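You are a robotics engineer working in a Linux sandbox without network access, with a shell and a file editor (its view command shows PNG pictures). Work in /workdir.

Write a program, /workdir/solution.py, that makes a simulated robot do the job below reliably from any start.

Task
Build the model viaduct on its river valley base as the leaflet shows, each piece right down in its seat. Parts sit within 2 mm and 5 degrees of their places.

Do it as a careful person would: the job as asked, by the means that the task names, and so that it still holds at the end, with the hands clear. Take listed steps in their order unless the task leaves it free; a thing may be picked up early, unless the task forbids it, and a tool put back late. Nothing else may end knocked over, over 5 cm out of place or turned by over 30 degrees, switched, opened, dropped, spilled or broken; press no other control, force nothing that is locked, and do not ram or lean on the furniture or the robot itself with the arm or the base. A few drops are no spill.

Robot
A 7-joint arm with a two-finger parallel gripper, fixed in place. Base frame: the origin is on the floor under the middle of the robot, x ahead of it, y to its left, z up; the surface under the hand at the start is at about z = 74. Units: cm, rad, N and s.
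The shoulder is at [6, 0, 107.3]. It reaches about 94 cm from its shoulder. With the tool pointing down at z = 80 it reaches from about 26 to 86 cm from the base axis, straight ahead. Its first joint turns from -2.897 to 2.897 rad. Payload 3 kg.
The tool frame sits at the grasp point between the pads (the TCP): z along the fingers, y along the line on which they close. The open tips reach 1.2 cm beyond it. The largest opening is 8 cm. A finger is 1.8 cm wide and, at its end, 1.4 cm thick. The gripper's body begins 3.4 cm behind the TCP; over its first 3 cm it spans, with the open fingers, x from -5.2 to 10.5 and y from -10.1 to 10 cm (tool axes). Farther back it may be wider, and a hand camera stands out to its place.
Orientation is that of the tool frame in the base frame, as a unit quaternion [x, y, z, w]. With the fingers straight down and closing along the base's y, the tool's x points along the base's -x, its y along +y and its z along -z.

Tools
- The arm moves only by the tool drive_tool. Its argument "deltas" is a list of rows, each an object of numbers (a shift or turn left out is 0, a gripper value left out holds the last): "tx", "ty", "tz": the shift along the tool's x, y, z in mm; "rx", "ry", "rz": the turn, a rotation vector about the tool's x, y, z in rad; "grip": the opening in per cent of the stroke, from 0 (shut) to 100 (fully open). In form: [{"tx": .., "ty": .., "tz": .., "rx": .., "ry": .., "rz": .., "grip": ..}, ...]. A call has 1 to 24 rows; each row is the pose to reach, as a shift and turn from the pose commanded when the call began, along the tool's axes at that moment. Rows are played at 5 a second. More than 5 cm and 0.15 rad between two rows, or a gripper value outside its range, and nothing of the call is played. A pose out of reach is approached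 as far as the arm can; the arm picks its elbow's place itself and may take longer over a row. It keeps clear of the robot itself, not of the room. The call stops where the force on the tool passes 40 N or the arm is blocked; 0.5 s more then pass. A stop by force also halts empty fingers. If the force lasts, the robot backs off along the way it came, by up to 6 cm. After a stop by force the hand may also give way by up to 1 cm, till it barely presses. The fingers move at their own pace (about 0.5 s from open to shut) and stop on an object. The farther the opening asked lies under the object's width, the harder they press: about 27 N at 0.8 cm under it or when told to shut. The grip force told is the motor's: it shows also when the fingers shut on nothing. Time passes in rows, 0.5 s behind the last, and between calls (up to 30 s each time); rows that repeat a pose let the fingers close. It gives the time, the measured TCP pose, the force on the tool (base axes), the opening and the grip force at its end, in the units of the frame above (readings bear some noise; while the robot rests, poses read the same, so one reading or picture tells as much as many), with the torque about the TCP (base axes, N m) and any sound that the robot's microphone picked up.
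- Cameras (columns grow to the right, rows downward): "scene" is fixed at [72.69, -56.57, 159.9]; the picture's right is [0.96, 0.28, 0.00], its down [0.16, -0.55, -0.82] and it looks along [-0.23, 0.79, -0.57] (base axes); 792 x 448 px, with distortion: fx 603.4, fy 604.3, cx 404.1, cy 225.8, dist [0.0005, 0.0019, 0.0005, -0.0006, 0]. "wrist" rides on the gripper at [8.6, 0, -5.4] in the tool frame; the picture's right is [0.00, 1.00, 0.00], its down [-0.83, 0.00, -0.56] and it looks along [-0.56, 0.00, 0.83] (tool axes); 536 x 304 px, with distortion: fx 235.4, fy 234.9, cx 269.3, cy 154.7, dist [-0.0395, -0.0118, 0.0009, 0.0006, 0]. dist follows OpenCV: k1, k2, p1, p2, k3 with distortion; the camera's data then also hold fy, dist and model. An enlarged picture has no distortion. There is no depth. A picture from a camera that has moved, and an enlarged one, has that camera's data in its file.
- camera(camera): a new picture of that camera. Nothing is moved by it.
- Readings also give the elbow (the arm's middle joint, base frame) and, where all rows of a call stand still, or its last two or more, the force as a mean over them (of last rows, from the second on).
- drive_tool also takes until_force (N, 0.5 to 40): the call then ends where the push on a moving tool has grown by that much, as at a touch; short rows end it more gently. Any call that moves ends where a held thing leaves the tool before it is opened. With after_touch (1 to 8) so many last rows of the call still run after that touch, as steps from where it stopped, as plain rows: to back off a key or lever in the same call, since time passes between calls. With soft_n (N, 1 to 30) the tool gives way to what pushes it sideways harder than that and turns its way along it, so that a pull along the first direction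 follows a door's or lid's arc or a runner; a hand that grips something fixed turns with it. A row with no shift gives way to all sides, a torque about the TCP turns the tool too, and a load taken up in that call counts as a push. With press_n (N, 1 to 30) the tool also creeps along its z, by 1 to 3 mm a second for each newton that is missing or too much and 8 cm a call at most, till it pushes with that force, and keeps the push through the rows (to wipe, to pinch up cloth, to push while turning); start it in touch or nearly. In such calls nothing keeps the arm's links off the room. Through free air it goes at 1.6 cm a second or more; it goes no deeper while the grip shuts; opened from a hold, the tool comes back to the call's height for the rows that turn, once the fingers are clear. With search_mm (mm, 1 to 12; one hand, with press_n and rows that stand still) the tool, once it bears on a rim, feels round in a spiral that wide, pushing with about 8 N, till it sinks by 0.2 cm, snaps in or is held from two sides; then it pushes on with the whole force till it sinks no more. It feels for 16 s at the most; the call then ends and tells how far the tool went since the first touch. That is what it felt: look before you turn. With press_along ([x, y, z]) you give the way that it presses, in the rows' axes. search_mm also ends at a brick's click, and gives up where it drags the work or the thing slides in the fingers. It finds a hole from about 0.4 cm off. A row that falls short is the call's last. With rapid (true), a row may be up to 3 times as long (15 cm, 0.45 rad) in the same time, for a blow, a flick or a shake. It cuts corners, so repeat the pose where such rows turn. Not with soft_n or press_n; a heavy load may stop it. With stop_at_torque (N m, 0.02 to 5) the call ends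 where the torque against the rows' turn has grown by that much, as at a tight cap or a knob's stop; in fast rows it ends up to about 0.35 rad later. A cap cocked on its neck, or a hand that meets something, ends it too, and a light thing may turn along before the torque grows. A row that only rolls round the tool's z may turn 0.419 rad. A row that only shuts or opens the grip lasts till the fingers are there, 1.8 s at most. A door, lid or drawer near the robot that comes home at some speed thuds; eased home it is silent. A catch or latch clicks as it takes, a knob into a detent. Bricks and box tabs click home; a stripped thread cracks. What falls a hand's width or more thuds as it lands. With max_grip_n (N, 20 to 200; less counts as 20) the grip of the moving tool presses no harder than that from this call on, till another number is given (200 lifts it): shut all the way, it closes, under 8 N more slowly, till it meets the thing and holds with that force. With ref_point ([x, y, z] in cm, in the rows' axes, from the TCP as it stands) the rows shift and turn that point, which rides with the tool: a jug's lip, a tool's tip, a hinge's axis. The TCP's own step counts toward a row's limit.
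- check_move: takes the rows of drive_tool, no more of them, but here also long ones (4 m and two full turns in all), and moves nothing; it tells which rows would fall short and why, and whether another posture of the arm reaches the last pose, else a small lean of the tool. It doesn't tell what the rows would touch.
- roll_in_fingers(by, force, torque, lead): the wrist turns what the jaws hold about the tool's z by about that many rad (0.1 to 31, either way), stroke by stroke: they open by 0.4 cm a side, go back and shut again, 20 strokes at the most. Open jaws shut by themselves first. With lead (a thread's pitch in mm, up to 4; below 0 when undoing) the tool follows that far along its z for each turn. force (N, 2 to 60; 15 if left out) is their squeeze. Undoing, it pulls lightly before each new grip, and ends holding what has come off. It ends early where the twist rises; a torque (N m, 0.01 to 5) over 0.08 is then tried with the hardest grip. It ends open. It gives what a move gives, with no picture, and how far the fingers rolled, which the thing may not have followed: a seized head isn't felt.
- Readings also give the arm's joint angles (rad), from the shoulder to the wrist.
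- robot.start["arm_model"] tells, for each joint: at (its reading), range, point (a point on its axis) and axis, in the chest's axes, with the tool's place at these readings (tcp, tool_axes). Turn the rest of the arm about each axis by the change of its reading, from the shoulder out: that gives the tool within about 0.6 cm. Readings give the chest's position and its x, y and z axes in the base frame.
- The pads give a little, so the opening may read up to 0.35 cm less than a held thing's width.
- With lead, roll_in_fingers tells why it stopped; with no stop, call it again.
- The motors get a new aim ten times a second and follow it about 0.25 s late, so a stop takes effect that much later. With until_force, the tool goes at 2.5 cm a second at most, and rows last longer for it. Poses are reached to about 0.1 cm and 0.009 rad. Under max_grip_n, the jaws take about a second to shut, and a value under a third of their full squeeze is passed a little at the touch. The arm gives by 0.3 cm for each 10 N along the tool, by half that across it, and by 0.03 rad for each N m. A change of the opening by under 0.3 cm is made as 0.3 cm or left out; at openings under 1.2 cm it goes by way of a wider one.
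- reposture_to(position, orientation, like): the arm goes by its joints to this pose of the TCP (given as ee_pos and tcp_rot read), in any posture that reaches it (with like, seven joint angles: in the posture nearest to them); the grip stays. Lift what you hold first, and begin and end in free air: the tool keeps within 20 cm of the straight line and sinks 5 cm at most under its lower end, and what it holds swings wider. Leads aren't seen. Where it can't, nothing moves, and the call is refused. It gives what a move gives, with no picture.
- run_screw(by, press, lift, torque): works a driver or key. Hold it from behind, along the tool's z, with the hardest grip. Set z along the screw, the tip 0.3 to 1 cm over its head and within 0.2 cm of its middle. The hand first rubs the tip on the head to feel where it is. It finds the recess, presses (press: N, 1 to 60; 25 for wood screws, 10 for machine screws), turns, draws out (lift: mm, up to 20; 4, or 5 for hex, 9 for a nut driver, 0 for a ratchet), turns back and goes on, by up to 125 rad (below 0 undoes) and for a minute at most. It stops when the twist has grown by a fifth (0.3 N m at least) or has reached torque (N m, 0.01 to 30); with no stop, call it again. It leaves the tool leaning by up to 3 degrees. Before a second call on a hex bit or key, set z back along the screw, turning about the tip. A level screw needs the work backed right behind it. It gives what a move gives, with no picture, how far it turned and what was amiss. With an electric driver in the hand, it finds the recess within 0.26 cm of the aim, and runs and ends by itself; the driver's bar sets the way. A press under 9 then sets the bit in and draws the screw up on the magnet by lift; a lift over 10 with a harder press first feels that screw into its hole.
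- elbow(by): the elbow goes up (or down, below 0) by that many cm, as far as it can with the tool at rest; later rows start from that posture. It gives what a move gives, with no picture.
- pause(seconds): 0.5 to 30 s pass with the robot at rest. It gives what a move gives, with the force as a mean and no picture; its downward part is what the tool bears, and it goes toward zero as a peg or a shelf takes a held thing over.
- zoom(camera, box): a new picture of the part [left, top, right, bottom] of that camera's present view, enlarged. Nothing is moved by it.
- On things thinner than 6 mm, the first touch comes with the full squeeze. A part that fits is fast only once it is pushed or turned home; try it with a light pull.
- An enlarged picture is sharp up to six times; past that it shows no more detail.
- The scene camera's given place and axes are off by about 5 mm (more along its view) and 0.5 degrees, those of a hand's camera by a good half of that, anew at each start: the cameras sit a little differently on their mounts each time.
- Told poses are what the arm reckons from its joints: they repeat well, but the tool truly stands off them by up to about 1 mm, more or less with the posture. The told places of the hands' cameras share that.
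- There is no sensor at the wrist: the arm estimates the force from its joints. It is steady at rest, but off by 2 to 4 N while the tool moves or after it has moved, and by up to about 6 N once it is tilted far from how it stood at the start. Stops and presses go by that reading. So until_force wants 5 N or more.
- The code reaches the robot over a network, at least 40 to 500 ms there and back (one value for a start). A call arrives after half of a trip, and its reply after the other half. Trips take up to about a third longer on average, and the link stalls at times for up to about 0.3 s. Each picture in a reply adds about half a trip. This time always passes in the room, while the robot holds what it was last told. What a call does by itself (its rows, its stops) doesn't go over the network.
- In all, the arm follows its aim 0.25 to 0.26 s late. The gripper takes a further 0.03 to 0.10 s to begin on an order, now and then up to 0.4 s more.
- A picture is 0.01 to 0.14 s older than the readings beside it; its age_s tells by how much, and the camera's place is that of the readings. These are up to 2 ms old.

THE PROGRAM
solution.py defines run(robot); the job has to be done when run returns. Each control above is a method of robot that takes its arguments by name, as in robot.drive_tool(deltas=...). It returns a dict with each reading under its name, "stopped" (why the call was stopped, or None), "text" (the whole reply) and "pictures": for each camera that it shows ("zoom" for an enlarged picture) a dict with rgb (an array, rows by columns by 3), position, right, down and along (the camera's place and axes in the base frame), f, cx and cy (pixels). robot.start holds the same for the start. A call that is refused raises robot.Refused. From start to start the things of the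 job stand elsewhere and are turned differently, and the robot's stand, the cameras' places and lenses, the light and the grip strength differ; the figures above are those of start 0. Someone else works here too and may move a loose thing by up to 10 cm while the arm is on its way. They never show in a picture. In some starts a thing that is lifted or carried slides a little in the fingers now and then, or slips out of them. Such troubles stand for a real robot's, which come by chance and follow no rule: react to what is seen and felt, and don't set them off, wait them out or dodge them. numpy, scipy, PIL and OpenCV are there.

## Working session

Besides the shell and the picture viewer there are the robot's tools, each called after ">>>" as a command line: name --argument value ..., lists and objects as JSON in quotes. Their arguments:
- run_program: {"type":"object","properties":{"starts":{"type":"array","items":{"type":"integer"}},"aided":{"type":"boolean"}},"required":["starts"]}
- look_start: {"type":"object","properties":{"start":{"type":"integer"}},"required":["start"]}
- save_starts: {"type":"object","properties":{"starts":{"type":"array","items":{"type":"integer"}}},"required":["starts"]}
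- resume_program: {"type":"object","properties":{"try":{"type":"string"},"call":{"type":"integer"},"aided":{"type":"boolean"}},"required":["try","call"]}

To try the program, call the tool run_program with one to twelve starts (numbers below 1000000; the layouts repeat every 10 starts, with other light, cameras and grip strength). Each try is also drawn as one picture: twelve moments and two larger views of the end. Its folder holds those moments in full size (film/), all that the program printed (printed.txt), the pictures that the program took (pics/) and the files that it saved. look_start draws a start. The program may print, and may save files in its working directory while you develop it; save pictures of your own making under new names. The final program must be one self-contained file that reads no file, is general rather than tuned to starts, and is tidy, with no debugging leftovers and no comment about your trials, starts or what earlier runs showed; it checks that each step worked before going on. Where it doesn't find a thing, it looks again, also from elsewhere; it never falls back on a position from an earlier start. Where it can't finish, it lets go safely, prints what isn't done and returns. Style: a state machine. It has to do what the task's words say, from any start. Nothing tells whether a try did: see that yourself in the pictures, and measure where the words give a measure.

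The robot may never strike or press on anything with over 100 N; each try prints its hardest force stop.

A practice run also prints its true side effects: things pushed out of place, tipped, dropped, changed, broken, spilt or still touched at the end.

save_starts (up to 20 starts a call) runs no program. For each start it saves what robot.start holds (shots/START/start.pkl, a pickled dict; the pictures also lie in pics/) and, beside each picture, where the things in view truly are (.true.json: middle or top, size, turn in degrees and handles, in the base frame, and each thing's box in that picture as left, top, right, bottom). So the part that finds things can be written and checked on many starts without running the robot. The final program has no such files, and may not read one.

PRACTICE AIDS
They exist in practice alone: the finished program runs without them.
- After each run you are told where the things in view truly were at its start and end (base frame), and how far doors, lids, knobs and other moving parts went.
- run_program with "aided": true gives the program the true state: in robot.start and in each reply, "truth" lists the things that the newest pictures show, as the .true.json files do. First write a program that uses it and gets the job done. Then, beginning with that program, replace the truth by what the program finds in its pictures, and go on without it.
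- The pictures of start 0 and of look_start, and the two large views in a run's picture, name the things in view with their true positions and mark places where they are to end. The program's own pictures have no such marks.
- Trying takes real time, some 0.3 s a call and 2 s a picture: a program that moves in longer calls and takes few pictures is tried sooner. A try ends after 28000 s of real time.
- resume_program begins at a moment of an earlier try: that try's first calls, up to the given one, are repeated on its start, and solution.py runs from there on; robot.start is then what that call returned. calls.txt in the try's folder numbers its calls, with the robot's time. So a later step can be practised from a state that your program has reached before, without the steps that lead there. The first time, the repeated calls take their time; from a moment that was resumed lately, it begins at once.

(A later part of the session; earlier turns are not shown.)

View /tmp/end0.png

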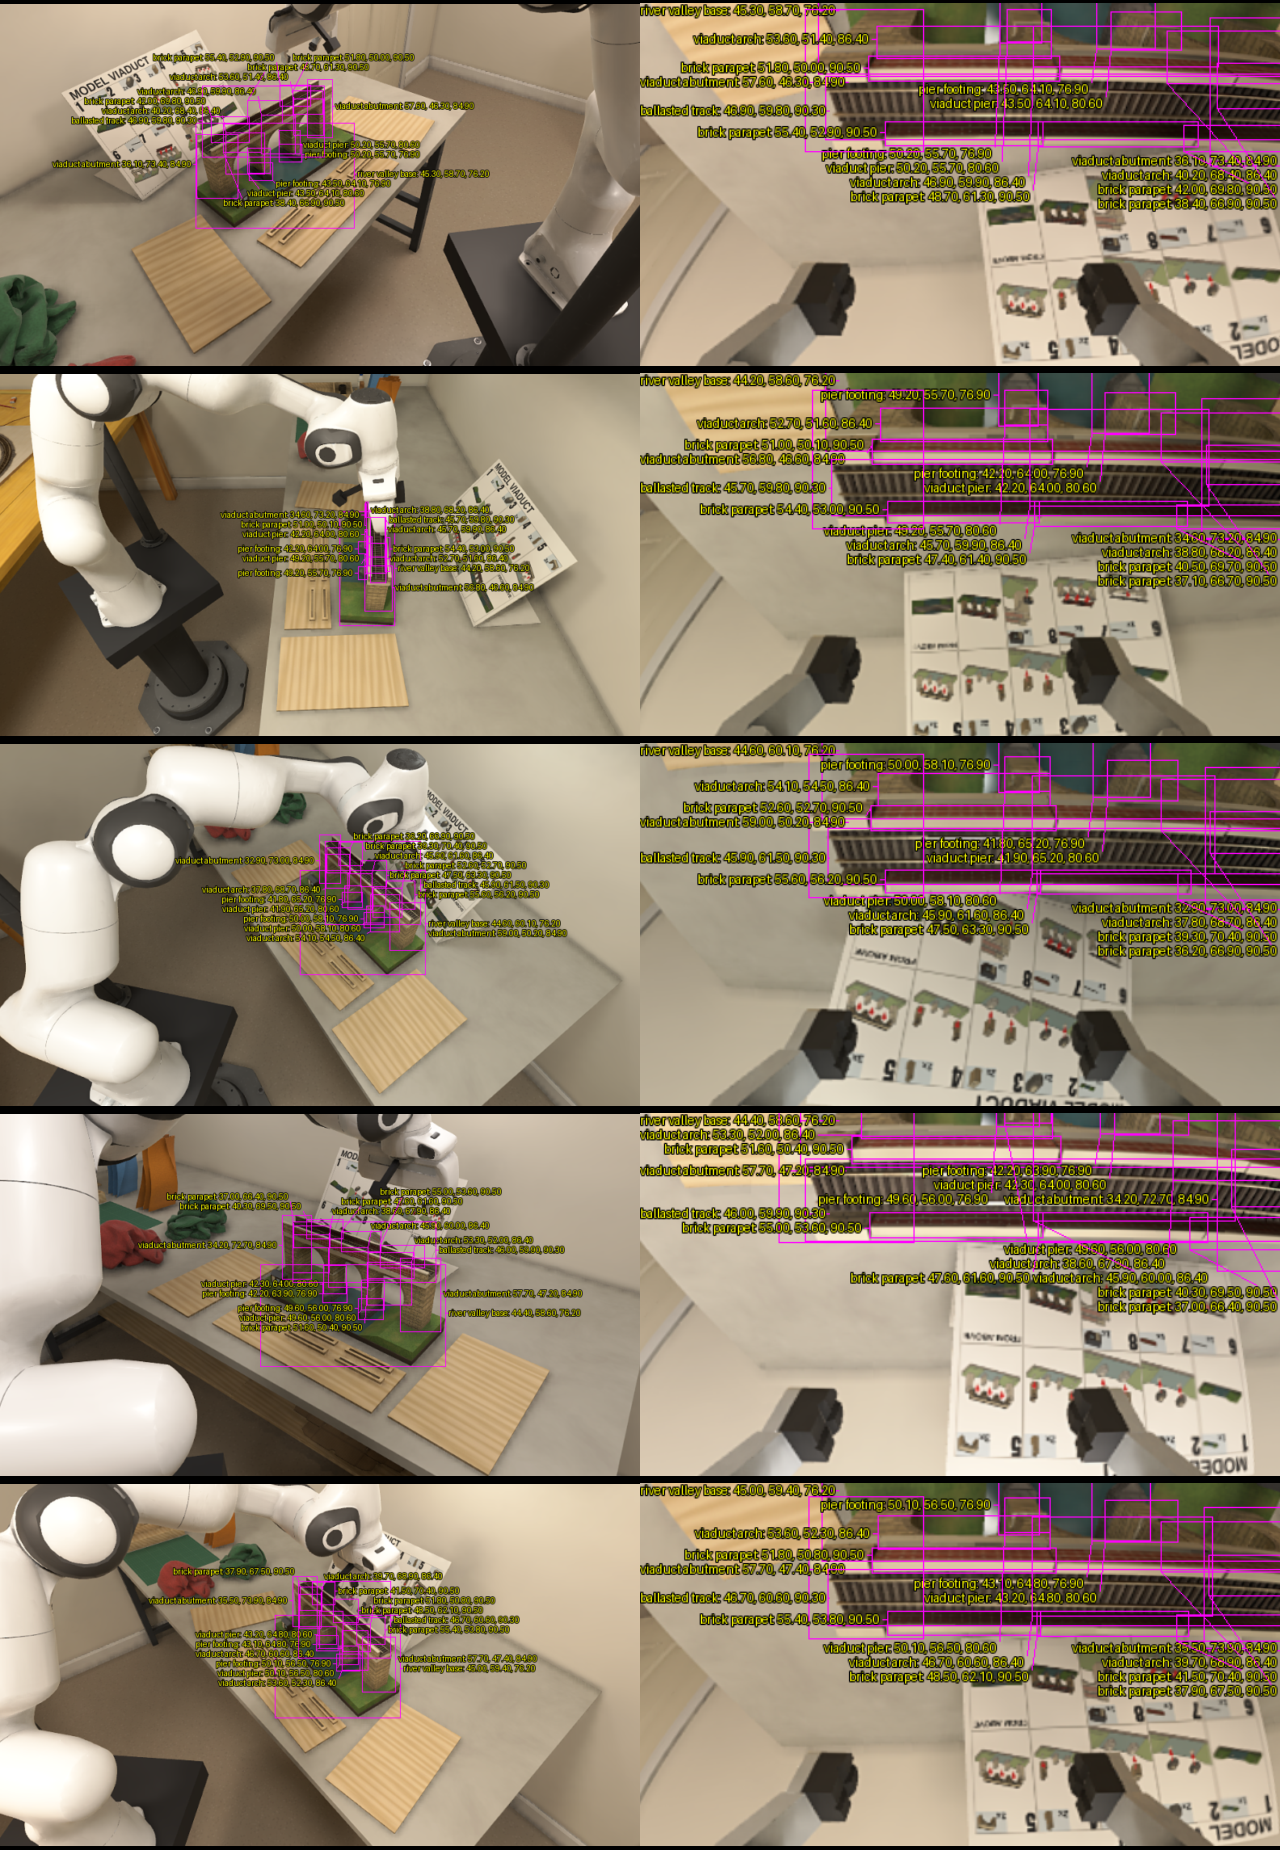

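View /tmp/end1.png

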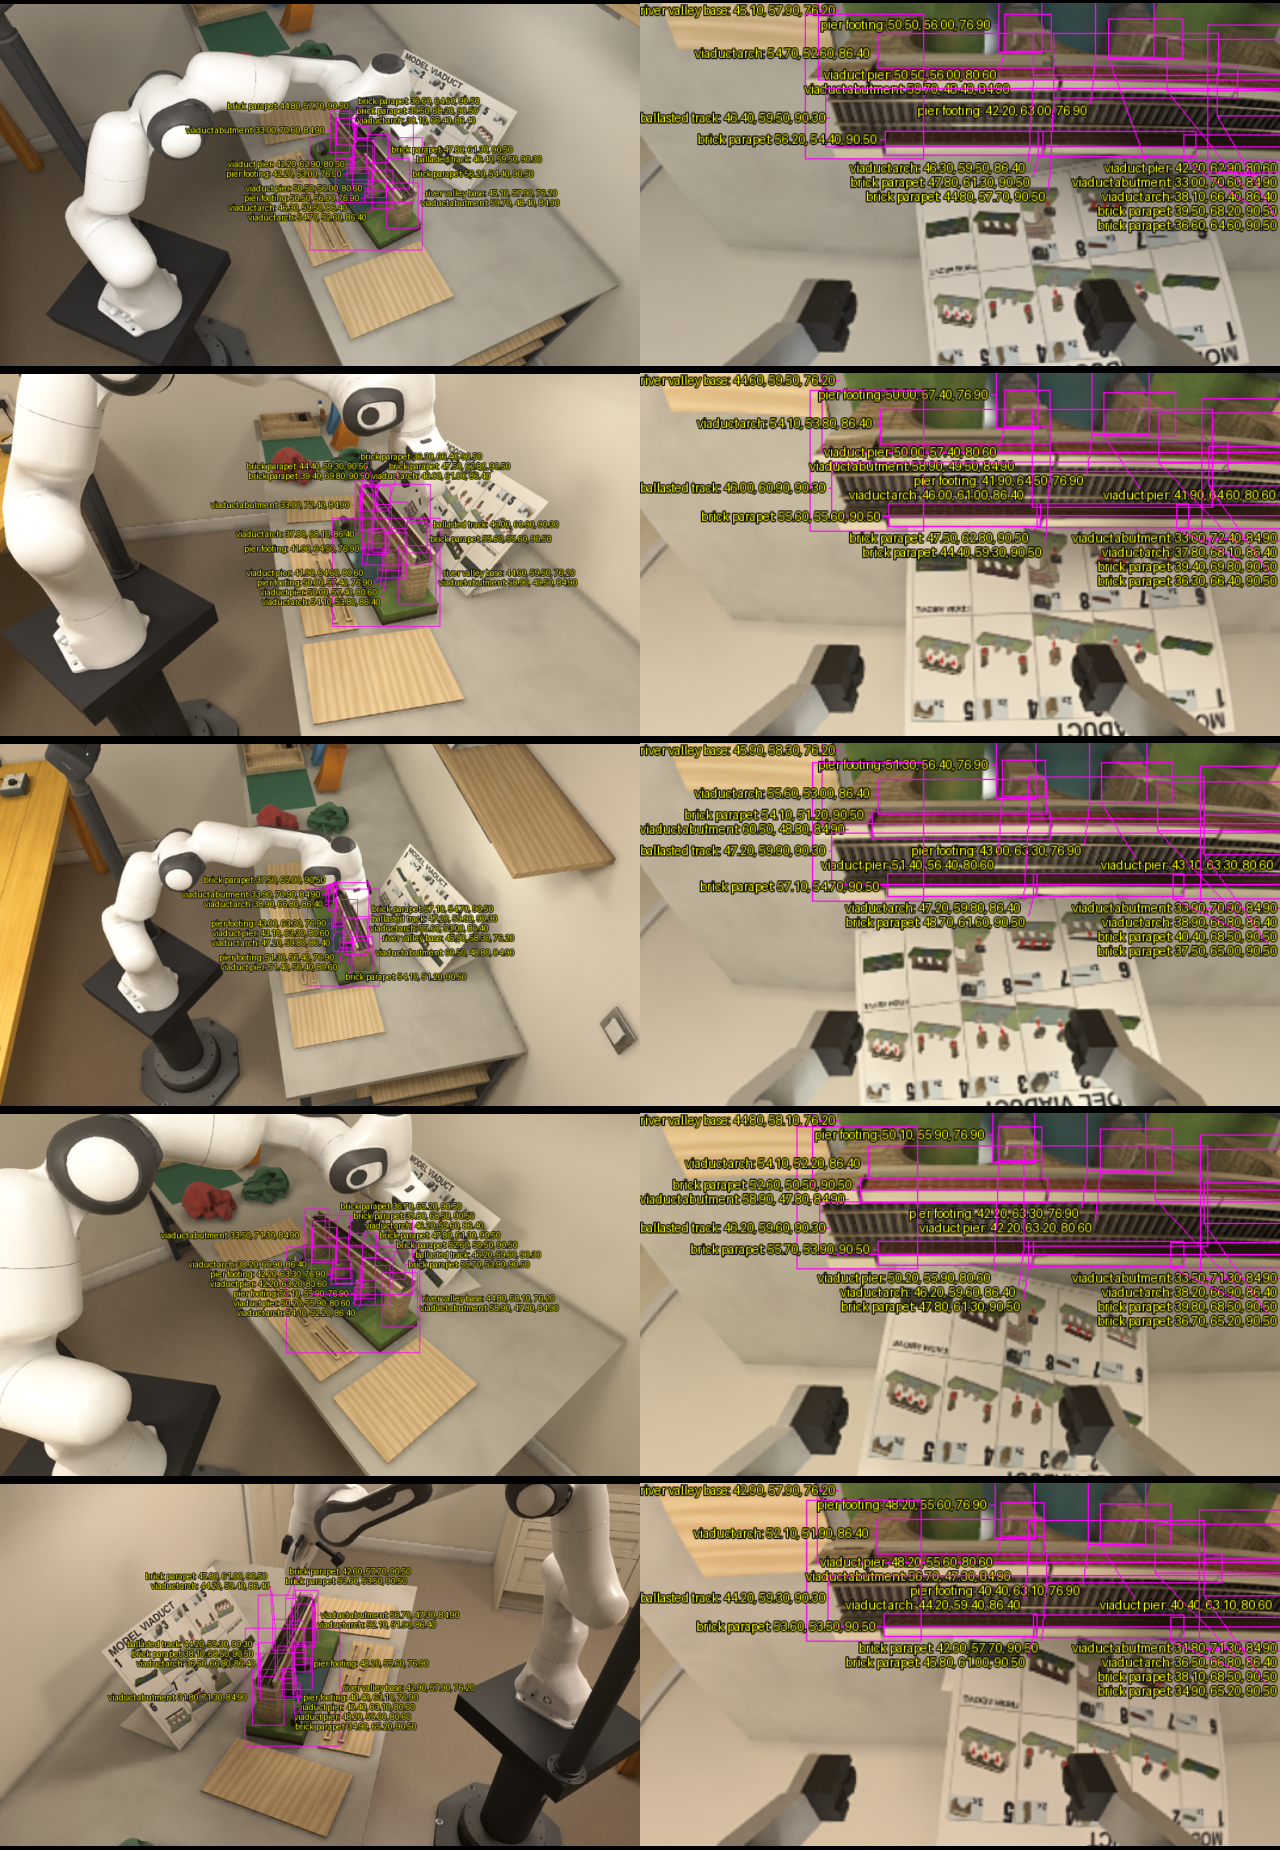

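```bash
cd /workdir; ls runs/057_start132/pics | tail -12; ls runs/057_start132/dbg | tail -5; python3 dev/q.py 057_start132 "LOOK_AT_END" 110 | cut -c1-170; cat dev/rv.py; cat dev/q.py
```

```text
449_zoom.json
449_zoom.png
450_zoom.json
450_zoom.png
453_zoom.json
453_zoom.png
454_zoom.json
454_zoom.png
456_zoom.json
456_zoom.png
457_zoom.json
457_zoom.png
424.pkl
425.jpg
425.pkl
426.jpg
426.pkl
LOOK_AT_END b9 
   #195 n=16  -> [42.58 31.43 82.88] yaw-39.0 lean0.3 F[0.6 1.3 1.4] gap7.57/0  
   L110 track q=0.56 d=[0.06 -0.02 -0.01] r=[0.0 -0.0 0.1] (+5, best 0.56)
APPROACH b9 track step 9 at [29.38 42.03 74.55] lean 0 open [5.2 5.2]
   #197 n=8  -> [29.43 41.97 80.27] yaw-39.0 lean0.2 F[0.1 0.7 1.1] gap5.19/0  
   L116 track q=0.69 d=[-0.02 0.03 0.03] r=[0.0 -0.1 -0.1] (+1, best 0.77)
GRASP b9 
   #199 n=10 uf8 -> [29.37 42.12 75.93] yaw-39.0 lean0.2 F[0.6 -0.7 1.4] gap5.19/0  
   #200 n=2  -> [29.33 42.07 75.96] yaw-38.9 lean0.5 F[0.1 -0.7 0.6] gap3.35/31  
   L118 track q=0.93 d=[0 0 -0.02] r=[0.1 0.1 -0.1]
CARRY b9 
   #202 n=3  -> [29.34 42.07 77.48] yaw-38.9 lean0.4 F[0.8 0.4 -0.9] gap3.35/31  
   #203 n=14  -> [45.86 61.67 94.52] yaw-40.9 lean0.5 F[0.5 0.2 0.5] gap3.35/31  
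ALIGN b9 
   L119 base q=0.97 d=[-0.02 0 0.01] r=[-0.0 0.0 0.0]
   L120 track q=0.86 d=[0 0.01 -0.01] r=[0.1 -0.2 -0.0]
   #206 n=8 uf9 -> [45.84 61.64 92.22] yaw-40.9 lean0.5 F[-0.2 -0.9 -0.9] gap3.35/31  
   L121 base q=0.81 d=[0.02 0.09 -0.02] r=[-0.2 0.1 -0.1]
   L122 track q=0.78 d=[0 0 -0.02] r=[-0.1 -0.2 -0.0]
   #209 n=2 uf8 -> [45.94 61.63 92.18] yaw-41.4 lean0.5 F[0.5 -0.8 0.2] gap3.35/31  
   L123 base q=0.81 d=[0.02 -0.01 -0] r=[-0.1 -0.0 -0.0]
   L124 track q=0.80 d=[0 0 -0.01] r=[-0.1 -0.2 -0.0]
INSERT b9 
   #212 n=13 uf14.0 -> [45.99 61.76 91.23] yaw-41.5 lean0.8 F[-0.6 -0.7 0.9] gap3.35/31 STOP row 12: the force on the tool changed by a
BACK_OFF b9 
   #213 n=8  -> [45.93 61.68 96.69] yaw-41.5 lean0.5 F[-0.2 0.0 -1.1] gap3.35/32  
!! SETBACK the track does not go down into its seat
LOOK_ASIDE b9 
   #214 n=5  -> [41.31 56.40 97.62] yaw-41.5 lean0.5 F[-0.1 -0.2 -0.2] gap3.35/31  
   L125 base q=0.81 d=[0.01 -0.01 0.01] r=[0.0 -0.0 0.1]
   L126 track q=0.77 d=[0 0 -0.01] r=[-0.2 -0.5 0.0]
CARRY b9 
   #217 n=3  -> [41.34 56.43 99.17] yaw-41.5 lean0.5 F[1.5 -1.2 -0.9] gap3.35/31  
   #218 n=5  -> [45.95 61.66 94.58] yaw-41.5 lean0.1 F[0.2 0.4 1.2] gap3.35/31  
ALIGN b9 
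   L127 base q=0.97 d=[-0.04 0.01 0] r=[0.0 0.0 0.0]
   L128 track q=0.88 d=[0 0 -0.02] r=[0.3 -0.1 -0.0]
   #221 n=8 uf9 -> [45.88 61.60 92.21] yaw-41.5 lean0.1 F[0.5 -1.0 -1.1] gap3.35/31  
   L129 base q=0.83 d=[0.04 0.07 -0.03] r=[-0.2 0.1 -0.1]
   L130 track q=0.82 d=[0 0 -0.01] r=[0.0 -0.1 0.0]
INSERT b9 
   #224 n=6 uf10 -> [45.94 61.69 91.32] yaw-41.5 lean0.3 F[1.0 0.2 0.8] gap3.35/31  
   #225 n=7 uf14.0 -> [45.91 61.73 91.26] yaw-41.3 lean0.4 F[0.7 -0.6 1.6] gap3.35/31 STOP row 7: the force on the tool changed by as m
BACK_OFF b9 
   #226 n=8  -> [45.88 61.65 96.66] yaw-41.3 lean0.1 F[1.2 -1.0 -1.1] gap3.35/31  
!! SETBACK the track does not go down into its seat
LOOK_ASIDE b9 
   #227 n=5  -> [41.30 56.44 97.66] yaw-41.2 lean0.0 F[0.3 0.5 -0.6] gap3.35/32  
   L131 base q=0.86 d=[0.02 0 0.02] r=[0.0 -0.0 0.0]
   L132 track q=0.73 d=[0 0 -0.01] r=[-0.2 -0.2 -0.0]
CARRY b9 
   #230 n=3  -> [41.30 56.43 99.15] yaw-41.3 lean0.0 F[-0.5 -0.1 -1.5] gap3.35/31  
   #231 n=5  -> [45.99 61.71 94.56] yaw-41.4 lean0.4 F[0.6 0.3 -0.9] gap3.35/31  
ALIGN b9 
   L133 base q=0.96 d=[-0.02 0 -0] r=[-0.0 0.0 0.1]
   L134 track q=0.87 d=[0 0 -0.02] r=[0.4 -0.0 -0.0]
   #234 n=8 uf9 -> [45.92 61.65 92.14] yaw-41.4 lean0.5 F[1.1 -0.2 -0.3] gap3.35/31  
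   L135 base q=0.83 d=[0.06 0.07 -0.01] r=[-0.2 0.1 -0.1]
   L136 track q=0.79 d=[0 0 0.01] r=[0.1 -0.0 0.0]
INSERT b9 
   #237 n=13 uf14.0 -> [45.95 61.78 91.26] yaw-41.5 lean0.3 F[0.1 -0.6 1.3] gap3.35/31 STOP row 12: the force on the tool changed by as
BACK_OFF b9 
   #238 n=7  -> [45.98 61.73 96.57] yaw-41.4 lean0.5 F[0.6 -0.9 0.0] gap3.35/31  
!! SETBACK the track does not go down into its seat
LOOK_ASIDE b9 
   #239 n=5  -> [41.40 56.43 97.62] yaw-41.3 lean0.5 F[1.5 -0.1 -0.2] gap3.35/31  
   L137 base q=0.82 d=[-0.02 0.02 0.01] r=[0.0 -0.0 0.0]
   L138 track q=0.77 d=[0 0 0.01] r=[-0.1 -0.3 0.0]
CARRY b9 
   #242 n=3  -> [41.41 56.43 99.15] yaw-41.4 lean0.5 F[0.4 -1.5 -2.5] gap3.35/30  
   #243 n=5  -> [45.98 61.66 94.51] yaw-40.9 lean0.5 F[0.7 0.3 -0.3] gap3.35/30  
ALIGN b9 
   L139 base q=0.97 d=[-0.03 -0.03 0] r=[-0.0 0.0 0.0]
   L140 track q=0.86 d=[0 0 -0.01] r=[0.5 -0.0 0.0]
   #246 n=8 uf9 -> [45.86 61.61 92.24] yaw-40.9 lean0.5 F[0.7 0.3 0.7] gap3.35/31  
   L141 base q=0.83 d=[0.04 0.09 -0.03] r=[-0.2 0.1 -0.1]
   L142 track q=0.80 d=[0 0 -0] r=[0.2 -0.1 0.0]
INSERT b9 
   #249 n=6 uf10 -> [45.89 61.62 91.23] yaw-41.0 lean0.5 F[1.4 -0.8 0.6] gap3.35/31  
   #250 n=7 uf14.0 -> [45.90 61.62 91.02] yaw-41.0 lean0.6 F[-0.5 -3.5 13.5] gap3.35/31  
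RELEASE b9 
   #251 n=2  -> [45.90 61.60 91.02] yaw-41.0 lean0.6 F[1.0 -0.1 0.5] gap5.19/0  
   #252 n=5  -> [45.85 61.62 94.03] yaw-41.0 lean0.6 F[0.8 -0.3 0.2] gap5.19/0  
VERIFY b9 
   #253 n=20  -> [34.13 71.44 96.22] yaw-131.1 lean11.5 F[0.9 -1.0 0.7] gap5.19/0  
   L143 base q=0.72 d=[-0.04 -0.02 -0.07] r=[0.0 0.0 0.2]
   L144 track q=0.52 d=[0.06 0.05 -0.03] r=[0.5 0.1 0.1] (+3, best 0.52)
   #256 n=11  -> [57.14 51.13 96.15] yaw-131.1 lean11.5 F[1.2 0.2 0.7] gap5.19/0  
   L148 base q=0.70 d=[0.04 -0.06 -0.04] r=[0.1 0.1 -0.1]
   L149 track q=0.52 d=[-0.04 0.07 -0.04] r=[0.3 -0.1 -0.0] (+3, best 0.52)
SELECT b10 
APPROACH b10 parapet step 10 at [21.64 55.02 75.15] lean 8 open [2.4 2.4]
   #259 n=24  -> [21.68 55.08 84.29] yaw-38.9 lean8.2 F[0.4 -0.3 0.2] gap2.38/0  
   #260 n=2  -> [21.63 55.10 80.40] yaw-38.8 lean8.1 F[-0.4 0.0 -0.4] gap2.38/0  
   L153 parapet q=0.75 d=[0.12 -0.03 0.02] r=[-0.0 0.0 0.1]
GRASP b10 
   #262 n=6 uf8 -> [21.70 54.88 78.05] yaw-38.8 lean8.3 F[0.4 -0.8 1.3] gap2.38/0  
   #263 n=2  -> [21.70 54.88 78.04] yaw-38.8 lean8.3 F[0.3 -0.8 1.3] gap0.55/31  
   L154 parapet q=0.59 d=[0 0 -0.03] r=[-0.0 -0.2 -0.0] (+3, best 0.59)
CARRY b10 
   #265 n=3  -> [21.71 54.90 79.50] yaw-38.8 lean8.3 F[0.2 -1.6 -0.5] gap0.55/31  
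   #266 n=13  -> [39.31 70.44 96.67] yaw-41.0 lean7.9 F[0.3 0.5 0.9] gap0.55/31  
ALIGN b10 
   L158 base q=0.77 d=[0.05 -0.01 0] r=[0.0 0.0 0.1]
   L159 parapet q=0.57 d=[0 0 0.01] r=[-0.2 -0.0 -0.0] (+7, best 0.58)
   #269 n=9 uf9 -> [39.42 70.32 93.79] yaw-41.0 lean7.9 F[0.3 0.2 0.7] gap0.55/31  
   L167 base q=0.76 d=[0 0 -0.01] r=[0.1 -0.1 -0.0]
   L168 parapet q=0.63 d=[0 -0.01 0.01] r=[-0.2 0.1 0.2] (+1, best 0.63)
INSERT b10 
   #272 n=6 uf10 -> [39.27 70.43 92.78] yaw-41.0 lean7.9 F[0.3 -0.4 0.7] gap0.55/31  
# rv.py RUN n[:view] ... : raw views of records, with wire of the group
import sys; sys.path.insert(0,'/workdir/dev')
import tools, numpy as np, cv2, glob
L=tools.load(); ims=[]
for a in sys.argv[2:]:
    n,_,k=a.partition(':')
    views,scene,group,r=tools.record(L,glob.glob('/workdir/runs/%s/dbg/%03d*.pkl'%(sys.argv[1],int(n)))[0])
    im=views[int(k or 0)].rgb.astype(np.uint8).copy(); cv2.putText(im,a,(4,14),cv2.FONT_HERSHEY_SIMPLEX,.5,(255,255,0),1,cv2.LINE_AA); ims.append(im)
tools.grid(ims,2,'/tmp/w.png')
import re,sys
# q.py RUN built_from n_lines [skip] : very compact log; of each run of L lines on one kind only the first and the best
L=[l for l in open('/workdir/runs/%s/log.txt'%sys.argv[1]).read().split('\n') if ' miss ' not in l and 'TEXT' not in l]
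key=sys.argv[2]; key='built %s,'%key if key.isdigit() else key
i=next(k for k,l in enumerate(L) if key in l); out=[]; grp=[]
def flush():
    if grp:
        q=[float(re.search(r'q=(\S+)',g).group(1)) for g in grp]; b=max(range(len(q)),key=lambda k:q[k]+ (0.05 if k<2 else 0))
        out.append(grp[0]+('' if len(grp)==1 else ' (+%d, best %.2f%s)'%(len(grp)-1,q[b],'' if b<2 else ' after'+grp[b-b%2][grp[b-b%2].index(' d='):]))); grp.clear()
for l in L[i:]:
    l=re.sub(r' J\[.*?\]','',l); l=re.sub(r' \(\d+\.\ds\)','',l); l=re.sub(r"\{'until_force': (\S+)\}",r'uf\1',l); l=re.sub(r"\{'press_n.*?\}",'SPIRAL',l)
    l=re.sub(r'  \[built (\d+), clock (\d+), real \d+, call \d+\]',r' b\1',l).replace(' drive ',' ').replace('stopped in row','row').replace('0.00','0').replace('-0 ','0 ')
    m=re.match(r'   L\d+ (.*) q=',l)
    if m:
        if grp and re.match(r'   L\d+ (.*) q=',grp[0]).group(1)!=m.group(1): flush()
        grp.append(l); continue
    flush(); out.append(l[:135])
flush(); s=int(sys.argv[4]) if len(sys.argv)>4 else 0
print('\n'.join(out[s:s+int(sys.argv[3])]))
```

```bash
cd /workdir; cat dev/kit.py
```

```text
# ---------------------------------------------------------------- the kit

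SIDES, HALF_TURN = (-1, 1), flat_pose(0, 0, 0, np.pi)
RIVER, BANK, SPRINGING, DECK = 1.42, 3.62, 9.1, 15.7
AXIS, SPAN, RIVER_SIZE = 2.0, 10.8, (17.04, 14.85)
TABLE, TRAY, HOLDER = 74.0, 0.6, 0.65


def base_solids():
    solids = [(block(0, 0, 43.95, 14.85, 0, 1.36), "soil"), (block(0, 0, *RIVER_SIZE, 1.36, 1.44), "water"),
              (peg(-17.5, -4.98, 2.16, 1.18, 3.63, 0.67, 0.15), "pale")]
    for side in SIDES:
        bank = [(side * x, z) for x, z in ((8.52, 1.36), (8.52, 1.44), (13.5, 3.63), (21.9, 3.63), (21.9, 1.36))]
        solids += [(extrude(bank, 1, -7.4, 7.4), "grass"),
                   (peg(side * SPAN / 2, AXIS, 1.35, 2.96, 1.44, 0.78, 0.15), "pale"),
                   (peg(side * 17.5, AXIS, 1.35, 2.96, 3.63, 0.78, 0.15), "pale")]
    return solids


def footing_solids():
    cutwaters = [(0, side * 4.3, z) for side in SIDES for z in (0, 1.6)]
    return [(np.vstack([block(0, 0, 3.2, 5.6, 0, 2.2), cutwaters]), "granite"),
            (peg(0, 0, 1.35, 2.96, 2.2, 0.78, 0.15), "pale")]


def pier_solids():
    ribs = [(peg(side * 0.65, 0, 0.57, 2.36, 5.49, 0.6, 0.14), "pale") for side in SIDES]
    return [(block(0, 0, 2.5, 5.0, 0, 5.14), "stone"), (block(0, 0, 2.79, 5.28, 5.14, 5.49), "pale")] + ribs


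def abutment_solids():
    """The ledge that carries an arch points along -x."""
    solids = [(block(-0.63, 0, 4.65, 5.0, 0, 5.49), "stone"), (block(0, 0, 3.39, 5.0, 5.49, 11.12), "stone"),
              (block(0, 0, 3.39, 5.79, 11.12, 12.09), "pale"), (peg(0, 0, 1.1, 1.18, 12.09, 0.6, 0.14), "pale"),
              (peg(-2.33, 0, 0.57, 2.36, 5.49, 0.6, 0.14), "pale")]
    for side in SIDES:
        solids += [(block(0.05, side * 2.43, 3.3, 0.75, 12.09, 14.33), "stone"),
                   (block(0.05, side * 2.43, 3.39, 0.83, 14.33, 14.59), "pale")]
    return solids


def arch_solids():
    curve = [(4.17 * np.cos(angle), 0.8 + 4.17 * np.sin(angle)) for angle in np.linspace(0, np.pi, 11)]
    solids = [(extrude([a, b, (b[0], 5.65), (a[0], 5.65)], 1, -2.5, 2.5), "stone") for a, b in zip(curve, curve[1:])]
    for side in SIDES:
        solids += [(block(side * 4.765, 0, 1.19, 5.0, 0, 5.65), "stone"),
                   (block(0, side * 2.3, 9.7, 0.58, 6.5, 6.62), "slot")]
    return solids + [(block(0, 0, 10.72, 5.79, 5.65, 6.61), "pale")]


def track_solids():
    rails = [(block(0, side * 0.875, 39, 0.13, 1.24, 1.31), "rail") for side in SIDES]
    return [(block(0, 0, 39, 3.39, 0, 0.8), "ballast")] + rails


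def parapet_solids():
    """The origin is at the foot of the wall, above the tongue."""
    return [(peg(0, 0, 9.6, 0.55, 0, 0.6, 0.13) * (1, 1, -1), "pale"), (block(0, 0, 10.72, 0.59, 0, 2.02), "brick"),
            (block(0, 0, 10.72, 0.61, 2.02, 2.21), "pale")]


def hut_solids():
    """The door and the window face -y."""
    return [(block(0, 0, 3.6, 2.4, 0, 2.51), "timber"),
            (extrude([(-1.3, 2.51), (1.3, 2.51), (0, 3.31)], 0, -1.9, 1.9), "slate"),
            (block(-0.8, -1.2, 1.0, 0.04, 0.01, 2.2), "door"), (block(0.8, -1.2, 1.0, 0.04, 1.1, 2.01), "glass")]


def tray_solids(length, width, holders=()):
    return [(block(0, 0, length, width, 0, TRAY), "wood")] + [
        (block(x, y, 11.2, 1.58, TRAY, TRAY + HOLDER), "wood") for x, y in holders]


class Grip:
    """A way to hold a part: the tool's pose in the part's frame and the width between the pads.

    `lies` numbers those of the part's lies in which it can be taken and left so."""

    def __init__(self, tool, width, cost, lies=(0,)):
        self.tool, self.width, self.cost, self.lies = tool, width, cost, set(lies)


def tool_axes(camera_yaw, lean=0.0):
    """Fingers down, the camera towards a yaw; a positive lean lowers the camera."""
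    return turn(UP * camera_yaw) @ np.diag([1.0, -1.0, -1.0]) @ turn((0, -lean, 0))


def from_above(width, camera_yaws, tips, leans, shifts=(0,), cost=0.0):
    """Grips on an upright part, with the finger tips reaching down to a height on it. Angles in degrees."""
    grips = []
    for yaw, lean, shift in product(np.radians(camera_yaws), np.radians(leans), shifts):
        height = tips + 1.2 * np.cos(lean) + 0.9 * abs(np.sin(lean))
        tool = pose((shift * np.cos(yaw), shift * np.sin(yaw), height), tool_axes(yaw, lean))
        grips.append(Grip(tool, width, cost + abs(lean) / 0.21 + abs(shift) / 1.5))
    return grips


# A box, in a frame on a part, whose two sides across an axis the jaws can close on.
Clasp = namedtuple("Clasp", "axis box frame", defaults=[np.eye(4)])


class Kind:
    """A kind of thing.

    grain       the size of the details by which it is searched for
    reversible  whether it looks the same turned end for end
    entry       the depth to which it goes into its seat
    grips       those by which it is put into its seat
    clasps      where else it can be taken
    noses       sides on which it is stood so that it tips onto a handier one
    lies        the ways it can be set down, upright first
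    rests       those of them in which it may be found after a fall"""

    def __init__(self, name, solids, grain, reversible=True, entry=0.0, grips=(), clasps=(), noses=(), steadiness=0.25):
        self.name, self.shape, self.grain, self.reversible = name, Shape(solids), grain, reversible
        self.entry, self.grips, self.clasps = entry, grips, clasps
        self.turn_grain = 1.2 * grain / self.shape.radius
        self.skin = self.shape.skin(0.8)
        self.foot = self.shape.hull[self.shape.hull[:, 2] < 0.05]
        self.ends = [np.eye(4), HALF_TURN] if reversible else [np.eye(4)]
        self.lies = self.distinct(self.shape.rests(steadiness) if grips else (), self.ends[:1])
        self.lies += map(self.shape.grounded, noses)
        self.rests = self.distinct(self.shape.rests(0.25) if grips else (), self.ends)

    def distinct(self, lies, ends):
        kept = [pose(-UP * self.shape.low[2])]
        for lie in lies:
            if all(lie[2, :3] @ (known @ end)[2, :3] < 0.98 for known, end in product(kept, ends)):
                kept.append(lie)
        return kept


class Part(Body):
    def __init__(self, kind, place):
        super().__init__(kind.shape, place)
        self.kind, self.stopovers, self.tries, self.failed_grips = kind, 0, 0, Counter()

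    @property
    def lie(self):
        """The number of the nearest of its kind's lies."""
        return int(np.argmax([lie[2, :3] @ self.pose[2, :3] for lie in self.kind.lies]))

    @property
    def up(self):
        """The direction in it that would point straight up if it were not propped."""
        return self.pose[:3, :3] @ self.kind.lies[self.lie][2, :3]

    @property
    def level(self):
        return self.up[2] > 0.9997

    def turned(self, rotation):
        return pose(self.middle, rotation) @ pose(-self.middle) @ self.pose

    def in_jaws(self, grip):
        """The pose it takes in a grip: the hand leans sideways only so far, and the jaws turn it the rest."""
        closing = self.pose[:3, :3] @ grip.tool[:3, 1]
        slope = np.arcsin(closing[2].clip(-1, 1))
        return self.pose if abs(slope) < 0.2 else self.turned(
            turn(unit(np.cross(UP, closing)) * (slope - 0.2 * np.sign(slope))))

    def overlaps(self, bodies, depth=0.2):
        """Whether it reaches into one of some bodies, or coincides with one of its own kind."""
        for body in bodies:
            if body is not self and body.kind not in TRAYS:
                distance = body.distance(apply(self.pose, self.kind.skin), 0.2)
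                if np.mean(distance < -depth) > 0.02 or (body.kind is self.kind and np.mean(distance < 0.05) > 0.22):
                    return True
        return False


TOP = Shape([(block(0, 0, 400, 400, -2, 0), "table")])
BASE = Kind("base", base_solids(), 1.3, reversible=False)
FOOTING = Kind("pier footing", footing_solids(), 0.45, entry=0.8,
               grips=from_above(3.2, (90, 270), 0.4, (0, 12, -12)) + from_above(1.35, (90, 270), 2.37, (0,), cost=4),
               clasps=[Clasp(0, block(0, 0, 3.2, 5.6, 0, 2.2)), Clasp(1, block(0, 0, 1.35, 2.96, 2.2, 2.9)),
                       Clasp(2, block(0, 0, 1.1, 2.7, 0, 2.98))]
               + [Clasp(0, block(0, 0, 3.88, 4.0, -0.3, 0.3), pose(1.1 * UP, turn((0, side * 0.6, 0))))
                  for side in SIDES],
               noses=[(0, side, 0) for side in SIDES])
PIER = Kind("pier", pier_solids(), 0.4, entry=0.8,
            grips=from_above(2.5, (90, 270), 2.7, (0, 12, -12)),
            clasps=[Clasp(axis, block(0, 0, 2.5, 5.0, 0, 5.14)) for axis in (0, 1)])
ABUTMENT = Kind("abutment", abutment_solids(), 0.5, reversible=False, entry=0.8,
                grips=from_above(5.8, (180,), 10.7, (0, 8, 16, -8, -16))
                + from_above(5.8, (0,), 10.7, (0, 16, -16), cost=1)
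                + from_above(3.4, (90, 270), 10.5, (0, 12, -12), cost=2),
                clasps=[Clasp(axis, block(0, 0, 3.39, 5.0, 5.49, 11.12)) for axis in (0, 1)])
ARCH = Kind("arch", arch_solids(), 0.45, entry=0.6,
            grips=from_above(5.8, (0, 180), 5.1, (0, 10, 20, 25, 30, 35, 40, -10, -20), (0, 1.5, 3, 4.2)),
            clasps=[Clasp(1, block(0, 0, 10.72, 5.79, 5.65, 6.61))]
            + [Clasp(axis, block(side * 4.765, 0, 1.19, 5.0, 0, 6.61)) for side in SIDES for axis in (1, 2)])
TRACK = Kind("track", track_solids(), 0.7, entry=0.6, grips=from_above(3.4, (0, 180), 0.22, (0,), (0, 7, -7)))
PARAPET = Kind("parapet", parapet_solids(), 0.3, entry=0.6, steadiness=0.04,
               grips=from_above(0.6, (0, 180), 1.5, (0, 8, 14, -8, -14)),
               clasps=[Clasp(1, block(0, 0, 10.72, 0.6, 0, 2.21)), Clasp(2, block(0, 0, 9.3, 0.6, -0.6, 2.21))])
HUT = Kind("hut", hut_solids(), 0.35, reversible=False, entry=0.7,
           grips=from_above(3.8, (270,), 1.0, (15, 20, 25, 30)),
           clasps=[Clasp(axis, block(0, 0, 3.6, 2.4, 0, 2.51)) for axis in (0, 1)])

PIECES = (FOOTING, PIER, ABUTMENT, ARCH, TRACK, PARAPET, HUT)

# A point on the hut's door and one on the plain wall beside it.
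DOOR_AND_WALL = ((-0.8, -1.2, 0.6), (0.8, -1.2, 0.6))

HOLDERS = [(x, y) for x in (-14, 0, 14) for y in (1.2, 4.82)]
TRACK_TRAY = Kind("track tray", tray_solids(44, 13, HOLDERS), 1.2)
TRAYS = {
    Kind("masonry tray", tray_solids(19, 31), 1.2): (ABUTMENT, PIER, FOOTING, HUT),
    Kind("arch tray", tray_solids(17, 31), 1.2): (ARCH,),
    TRACK_TRAY: (TRACK, PARAPET),
}

# The leaflet's steps 2 to 8: each piece and its seat in the frame of the base.
LEAFLET = (
    [(FOOTING, flat_pose(side * SPAN / 2, AXIS, RIVER)) for side in SIDES]
    + [(PIER, flat_pose(side * SPAN / 2, AXIS, BANK)) for side in SIDES]
    + [(ABUTMENT, flat_pose(17.9, AXIS, BANK)), (ABUTMENT, flat_pose(-17.9, AXIS, BANK, np.pi))]
    + [(ARCH, flat_pose(bay * SPAN, AXIS, SPRINGING)) for bay in (-1, 1, 0)]
    + [(TRACK, flat_pose(0, AXIS, DECK))]
    + [(PARAPET, flat_pose(bay * SPAN, AXIS + side * 2.3, DECK)) for side in (1, -1) for bay in (-1, 1, 0)]
    + [(HUT, flat_pose(-17.5, -4.98, BANK))]
)
```

```bash
cd /workdir; for d in runs/0[3-5]*_start*; do [ -f $d/log.txt ] || continue; n=$(grep -c "SETBACK.*does not go down" $d/log.txt); [ $n -gt 0 ] && echo $d $(grep "SETBACK.*does not go down" $d/log.txt | sed 's/.*SETBACK the \(.*\) does not.*/\1/' | sort | uniq -c | tr '\n' ' '); done; ls -d runs/0[3-5]*_start* | wc -l; cat dev/arm.py
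```

```text
runs/030_start52 4 parapet
runs/030_start53 4 parapet
runs/030_start56 1 arch
runs/030_start57 11 parapet
runs/030_start58 1 track
runs/034_start56 2 arch
runs/035_start57 1 parapet
runs/039_start72 1 track
runs/043_start113 1 arch
runs/043_start116 1 track
runs/043_start122 1 arch
runs/052_start103 1 arch
runs/057_start132 3 track
110


# ---------------------------------------------------------------- the robot

FINGER = Shape([(block(0, 0.72, 1.85, 1.44, -0.95, 1.2), "rubber"),
                (loft((0, 1.0, 2.0, 1.1, -0.9), (0, 1.95, 2.1, 1.4, -3.4)), "metal")])
PALM = Shape([
    (block(0, 0, 4.2, 20.2, -10.5, -3.4), "metal"), (block(-4.1, 0, 2.2, 3.0, -8.2, -4.1), "rubber"),
    (apply(pose((8.6, 0, -5.4), turn((0, -0.6, 0))), block(0, 0, 2.4, 2.4, -2.5, 0)), "rubber"),
    (loft((5.0, 0, 6.0, 1.0, -9.6), (8.5, 0, 1.5, 1.0, -6.5)), "rubber"),
    (extrude([(4.8 * np.cos(a), 4.8 * np.sin(a)) for a in np.arange(8) * np.pi / 4], 2, -27, -10.5), "metal"),
])
FINGER_SKIN, PALM_SKIN = FINGER.skin(0.35), PALM.skin(0.9)
PAD = np.array([(x, 0, z) for x in np.linspace(-0.85, 0.85, 18) for z in np.linspace(-0.9, 1.15, 21)])
PAD_AREA, STROKE = 3.9, 8.0


def finger_poses(gap):
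    return [flat_pose(0, gap / 2, 0), flat_pose(0, -gap / 2, 0, np.pi)]


def finger_skin(gap):
    return np.vstack([apply(place, FINGER_SKIN) for place in finger_poses(gap)])


def raised(place, height):
    return pose(UP * height) @ place


def sinking(tool, width):
    """By how much a hand that is open round a width comes too near to level ground at height zero."""
    return max(room - apply(tool, points)[:, 2].min()
               for room, points in ((0.15, finger_skin(width + 1.8)), (0.75, PALM_SKIN)))


def drawn_clear(kind, tool, width):
    """A tool pose, drawn back just so far that the hand is off a part."""
    part = Body(kind.shape, np.eye(4))
    for _ in range(20):
        lack = max(room - part.distance(apply(tool, points), 0.5).min()
                   for room, points in ((0.05, finger_skin(width + 0.35)), (0.35, PALM_SKIN)))
        if lack <= 0:
            break
        tool = tool @ pose(-UP * (lack + 0.03))
    return tool


def grip_near(kind, clasp, tool):
    """The grip near a tool pose that serves in the most lies with the hand off the part and the ground, or None."""
    low, high = clasp.box.min(axis=0), clasp.box.max(axis=0)
    width = high[clasp.axis] - low[clasp.axis]
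    hands = {number: lie @ tool for number, lie in enumerate(kind.lies)}
    backs = {number: max(0.0, sinking(hand, width) / -hand[2, 2]) for number, hand in hands.items()
             if hand[2, 2] < -0.55 and abs(hand[2, 1]) < 0.2}
    for back in sorted(set(backs.values()), reverse=True):
        drawn = drawn_clear(kind, tool @ pose(-UP * back), width)
        pad = apply(inverse(clasp.frame) @ drawn, PAD)
        area = PAD_AREA * np.mean(((pad > low) & (pad < high)).all(axis=1))
        if area > min(0.8, 0.36 * (high - low).min() ** 2):
            lies = [number for number in backs if backs[number] <= np.linalg.norm((drawn - tool)[:3, 3]) + 0.01]
            cost = 1 / np.sqrt(area) + np.linalg.norm(drawn[:3, 3] - kind.shape.centroid) / 3
            return Grip(drawn, width, cost + 3 * min(1 + hands[number][2, 2] for number in lies), lies)
    return None


@lru_cache(maxsize=None)
def all_round(kind):
    """Grips from all sides of a part. Those that serve in two lies can turn it from one to the other."""
    grips = []
    angles = np.radians(np.add.outer((0, 90, 180, 270), (0, 20, 35, 40, 50, 55, 70))).ravel()
    for clasp in kind.clasps:
        axis, middle, size = clasp.axis, clasp.box.mean(axis=0), np.ptp(clasp.box, axis=0)
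        spans = (size / 2 - 0.7).clip(0.35 * (size.max() < 3)) * (np.arange(3) != axis)
        sites = product(*(np.unique(np.linspace(-span, span, 5 if span > 3 else 3)) for span in spans))
        for site, side, angle in product(sites, SIDES, angles):
            closing = side * np.eye(3)[axis]
            along = turn(closing * angle) @ np.eye(3)[axis - 1]
            tool = pose(middle + site, np.column_stack([np.cross(closing, along), closing, along]))
            grips.append(grip_near(kind, clasp, clasp.frame @ tool))
    return sorted(filter(None, grips), key=lambda grip: grip.cost)


def stopover_plans(kind, lie):
    """Yields (grips, next lie, grips to go on with) for a part in some lie, first what brings it nearest to upright."""
    easiest = sorted(kind.grips, key=lambda grip: grip.cost)[:2]
    if lie == 0:
        yield kind.grips, 0, easiest
    grips, turns = all_round(kind), [0] + [np.inf] * (len(kind.lies) - 1)
    for grip in grips * 3:
        for number in grip.lies:
            turns[number] = min(turns[number], 1 + min(turns[other] for other in grip.lies))
    for goal in np.argsort(turns):
        if turns[goal] < turns[lie] or goal == lie:
            onward = {tuple(grip.tool[:3, :3].round(1).flat): grip for grip in grips[::-1]
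                      if goal in grip.lies and min(turns[other] for other in grip.lies) < turns[goal]}
            yield [grip for grip in grips if {lie, goal} <= grip.lies], goal, list(onward.values()) if goal else easiest


class Arm:
    """Straight moves of the tool, and what the arm can reach. `tool` is the measured pose, `aim` the commanded."""

    WRIST_RANGE = np.radians((-190, 102))

    def __init__(self, robot):
        self.robot = robot
        model = robot.start["arm_model"]
        points, tcp, axis = np.array(model["point"]), np.array(model["tcp"]), np.array(model["axis"][6])
        self.shoulder = points[0] + robot.start["chest position"]
        self.links = np.linalg.norm(points[3] - points[0]), np.linalg.norm(points[4] - points[3])
        self.hand_length = (tcp - points[4]) @ axis
        self.wrist_offset = np.linalg.norm(np.cross(tcp - points[4], axis))
        self.note(robot.start)
        self.aim = self.tool

    def note(self, reply):
        self.tool = pose(reply["ee_pos"], Rotation.from_quat(reply["tcp_rot"]).as_matrix())
        self.gap, self.squeeze = reply["finger_gap"], reply["gripper_force"]
        self.stopped = reply["stopped"]
        self.wound_up = (np.abs(reply["joint angles"])[[0, 2, 4]] > (2.5, 1.6, 2.0)).any()

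    def wrist(self, tool):
        inward = unit(apply(inverse(tool), self.shoulder) * (1, 1, 0))
        return apply(tool, inward * self.wrist_offset - UP * self.hand_length)

    def posture(self, tool):
        """The reach that is left at a tool pose, and about how far the last joint is turned there."""
        x, y, z = apply(inverse(tool), self.shoulder) + UP * self.hand_length
        spare = sum(self.links) - np.hypot(np.hypot(x, y) - self.wrist_offset, z)
        return spare, (-np.arctan2(y, x) + 1.25 * np.pi) % (2 * np.pi) - 1.25 * np.pi

    def forearm_room(self, tool, points):
        """How far points are from the wrist and the forearm, taken to run straight to the shoulder."""
        wrist = self.wrist(tool)
        along = unit(self.shoulder - wrist)
        nearest = wrist + np.outer(((points - wrist) @ along).clip(0), along)
        return np.linalg.norm(points - nearest, axis=1).min() - 7.0

    def bend(self, tool):
        """About how far the hand is bent down from the line of the forearm, with the elbow up."""
        (upper, fore), line = self.links, self.wrist(tool) - self.shoulder
        distance = np.linalg.norm(line)
        corner = np.arccos(np.clip((fore ** 2 + distance ** 2 - upper ** 2) / (2 * fore * distance), -1, 1))
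        forearm = np.arcsin(line[2] / distance) - corner - 0.21
        return forearm - np.arctan2(tool[2, 2], tool[:2, 2] @ unit(line[:2]))

    def strain(self, tool):
        """A cost for working at a tool pose and just over it; infinite where the arm cannot."""
        spare, wrist = self.posture(tool)
        spare = min(spare, self.posture(raised(tool, 5))[0])
        if not (0.7 < spare < 48 and tool[2, 2] < -0.55 and self.WRIST_RANGE[0] < wrist < self.WRIST_RANGE[1]):
            return np.inf
        bend = self.bend(tool)
        cramp = 1.5 * max(0.0, 2.5 - spare) + 4 * max(0.0, 0.7 + tool[2, 2]) + 6 * max(0.0, 0.25 - bend)
        return cramp + 0.25 * wrist ** 2 if bend > -0.3 and self.wrist(tool)[2] > TABLE + 9.5 else np.inf

    def within_reach(self, tool, spare=0.7):
        """The pose itself or, if that is too far out, one drawn towards the shoulder."""
        tool = tool.copy()
        for _ in range(4):
            tool[:2, 3] += unit((self.shoulder - tool[:3, 3])[:2]) * max(0.0, spare - self.posture(tool)[0])
        return tool

    def path(self, start, goal, step):
        """Poses from start to goal, eased at both ends, that turn the way the last joint allows."""
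        bearings = [np.arctan2(*(end[:2, 3] - self.shoulder[:2])[::-1]) for end in (start, goal)]
        swing = (bearings[1] - bearings[0] + np.pi) % (2 * np.pi) - np.pi
        swing -= self.posture(goal)[1] - self.posture(start)[1]
        rest = turn_vector(start[:3, :3].T @ turn(-UP * swing) @ goal[:3, :3])
        direct = turn_vector(start[:3, :3].T @ goal[:3, :3])
        if np.linalg.norm(direct) < 1.0:
            swing, rest = 0.0, direct
        shift = goal[:3, 3] - start[:3, 3]
        count = int(1.3 * max(np.linalg.norm(shift) / step, (abs(swing) + np.linalg.norm(rest)) / 0.13)) + 1
        shares = np.arange(1, count + 1) / count
        shares -= 0.3 * np.sin(2 * np.pi * shares) / (2 * np.pi)
        return [pose(start[:3, 3] + share * shift, turn(UP * swing * share) @ start[:3, :3] @ turn(rest * share))
                for share in shares]

    def way(self, start, goal, clear, slope, spare):
        """A fast path that rises and sinks once, at a slope, so as to keep over the height that `clear` asks of each
        pose. It gives way inwards where it would leave the arm's reach."""
        for step in (4.5, 3.8, 2.8, 1.6):
            path = [start] + self.path(start, goal, step)
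            needed, rows = grey_dilation([clear(place) for place in path], 3), np.arange(len(path))
            needed = np.minimum(np.maximum.accumulate(needed), np.maximum.accumulate(needed[::-1])[::-1])
            heights = (needed - slope * step * np.abs(rows[:, None] - rows)).max(axis=1)
            path = [self.within_reach(raised(place, height - place[2, 3]), spare)
                    for place, height in zip(path, heights)]
            if np.linalg.norm(np.diff(path, axis=0)[:, :3, 3], axis=1).max() < 4.8:
                break
        return self.path(start, path[0], 3.0) + path[1:] + self.path(path[-1], goal, 3.0)

    def follow(self, poses, opening=None, touching=False, **options):
        """Drives through poses. False if the move was cut short."""
        for first in range(0, len(poses), 24):
            rows = []
            for place in poses[first:first + 24]:
                twist = pose_twist(inverse(self.aim) @ place) * (10, 10, 10, 1, 1, 1)
                rows.append(dict(zip(("tx", "ty", "tz", "rx", "ry", "rz"), twist.tolist())))
                if opening is not None:
                    rows[-1]["grip"] = float(np.clip(100 * opening / STROKE, 0, 100))
            self.note(self.robot.drive_tool(deltas=rows, **options))
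            if self.stopped or offset(self.tool, place) > 1.0:
                self.aim = self.tool
                return False
            # Single landings scatter, so only a part of each miss is taken to be the arm's bias.
            self.aim = place if touching else place @ twist_pose(0.4 * pose_twist(inverse(place) @ self.tool))
        return True

    def move(self, goal, step=3.0, opening=None, **options):
        return self.follow(self.path(self.aim, goal, step), opening, **options)

    def slide(self, shift, step=3.0, **options):
        """Moves without touching the orientation, which the arm keeps better than it finds it."""
        return self.move(pose(shift) @ self.aim, step, **options)

    def nudge(self, goal, axis):
        """A fine correction. The arm skips or rounds up tiny steps, so it goes by way of a small roll about an axis."""
        detour = pose(goal[:3, 3] + UP * 0.25, turn(axis * 0.03) @ goal[:3, :3])
        return self.follow(self.path(self.aim, detour, 0.5) + [goal], until_force=8)

    def feel_down(self):
        """Presses straight down. On a rim, the hand feels round in a small spiral till what it holds drops in."""
        self.follow([self.aim] * 2, press_n=10, search_mm=3, press_along=(-self.aim[2, :3]).tolist())
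        self.aim = self.tool

    def unwind(self):
        """Goes back to where the arm began, with the elbow straight up, before a joint runs against its limit."""
        start = self.robot.start
        self.note(self.robot.reposture_to(position=list(start["ee_pos"]), orientation=list(start["tcp_rot"]),
                                          like=np.multiply(start["joint angles"], (1, 1, 0, 1, 0, 1, 1)).tolist()))
        self.aim = self.tool

    def set_opening(self, opening):
        self.follow([self.aim] * 2, opening, touching=True)

    def holds(self, width):
        return width - 0.4 < self.gap < width + 0.3 and self.squeeze > 5


def camera_pose(picture):
    axes = np.column_stack([picture["right"], picture["down"], picture["along"]])
    return pose(picture["position"], Rotation.from_matrix(axes).as_matrix())


class Cameras:
    """Takes undistorted, enlarged pictures, with the cameras' poses corrected as far as they are known."""

    def __init__(self, robot, arm):
        self.robot, self.arm = robot, arm
        self.frames = {name: View(picture["rgb"], picture["f"], (picture["cx"], picture["cy"]), camera_pose(picture))
                       for name, picture in robot.start["pictures"].items()}
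        self.mount = inverse(arm.tool) @ self.frames["wrist"].pose
        self.correction = {"wrist": np.eye(4), "scene": np.eye(4)}

    def correct(self, camera, motion):
        self.correction[camera] = self.correction[camera] @ motion

    def look(self, camera, points=None, largest=3.0):
        """The camera's whole view, or that part of it which holds some points."""
        frame = self.frames[camera]
        if camera == "wrist":
            frame.pose = self.arm.tool @ self.mount
        size = np.array([frame.width, frame.height], float)
        middle, half = size / 2, size / 2
        if points is not None:
            pixels = frame.project(points).clip(0, size)
            low, high = pixels.min(axis=0), pixels.max(axis=0)
            half = size / 2 * np.clip(((high - low + 24) / size).max(), 1 / largest, 1)
            middle = np.clip((low + high) / 2, half, size - half)
        picture = self.robot.zoom(camera=camera, box=np.r_[middle - half, middle + half].tolist())["pictures"]["zoom"]
        told = camera_pose(picture)
        view = View(picture["rgb"], picture["f"], (picture["cx"] - 0.5, picture["cy"] - 0.5),
                    told @ self.correction[camera])
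        if camera == "wrist":
            self.arm.tool = told @ inverse(self.mount)
        view.screens = [Body(FINGER, self.arm.tool @ place) for place in finger_poses(self.arm.gap)]
        return view

    def aimed(self, target, camera_yaw, lean, height):
        """The tool pose, at a height over a point, from which the hand camera looks at that point."""
        tool = pose(rotation=tool_axes(camera_yaw, lean))
        camera = tool @ self.mount
        tool[:3, 3] = target - camera[:3, 3] + camera[:3, 2] * (height + camera[2, 3]) / camera[2, 2]
        return self.arm.within_reach(tool, 2.0)
```

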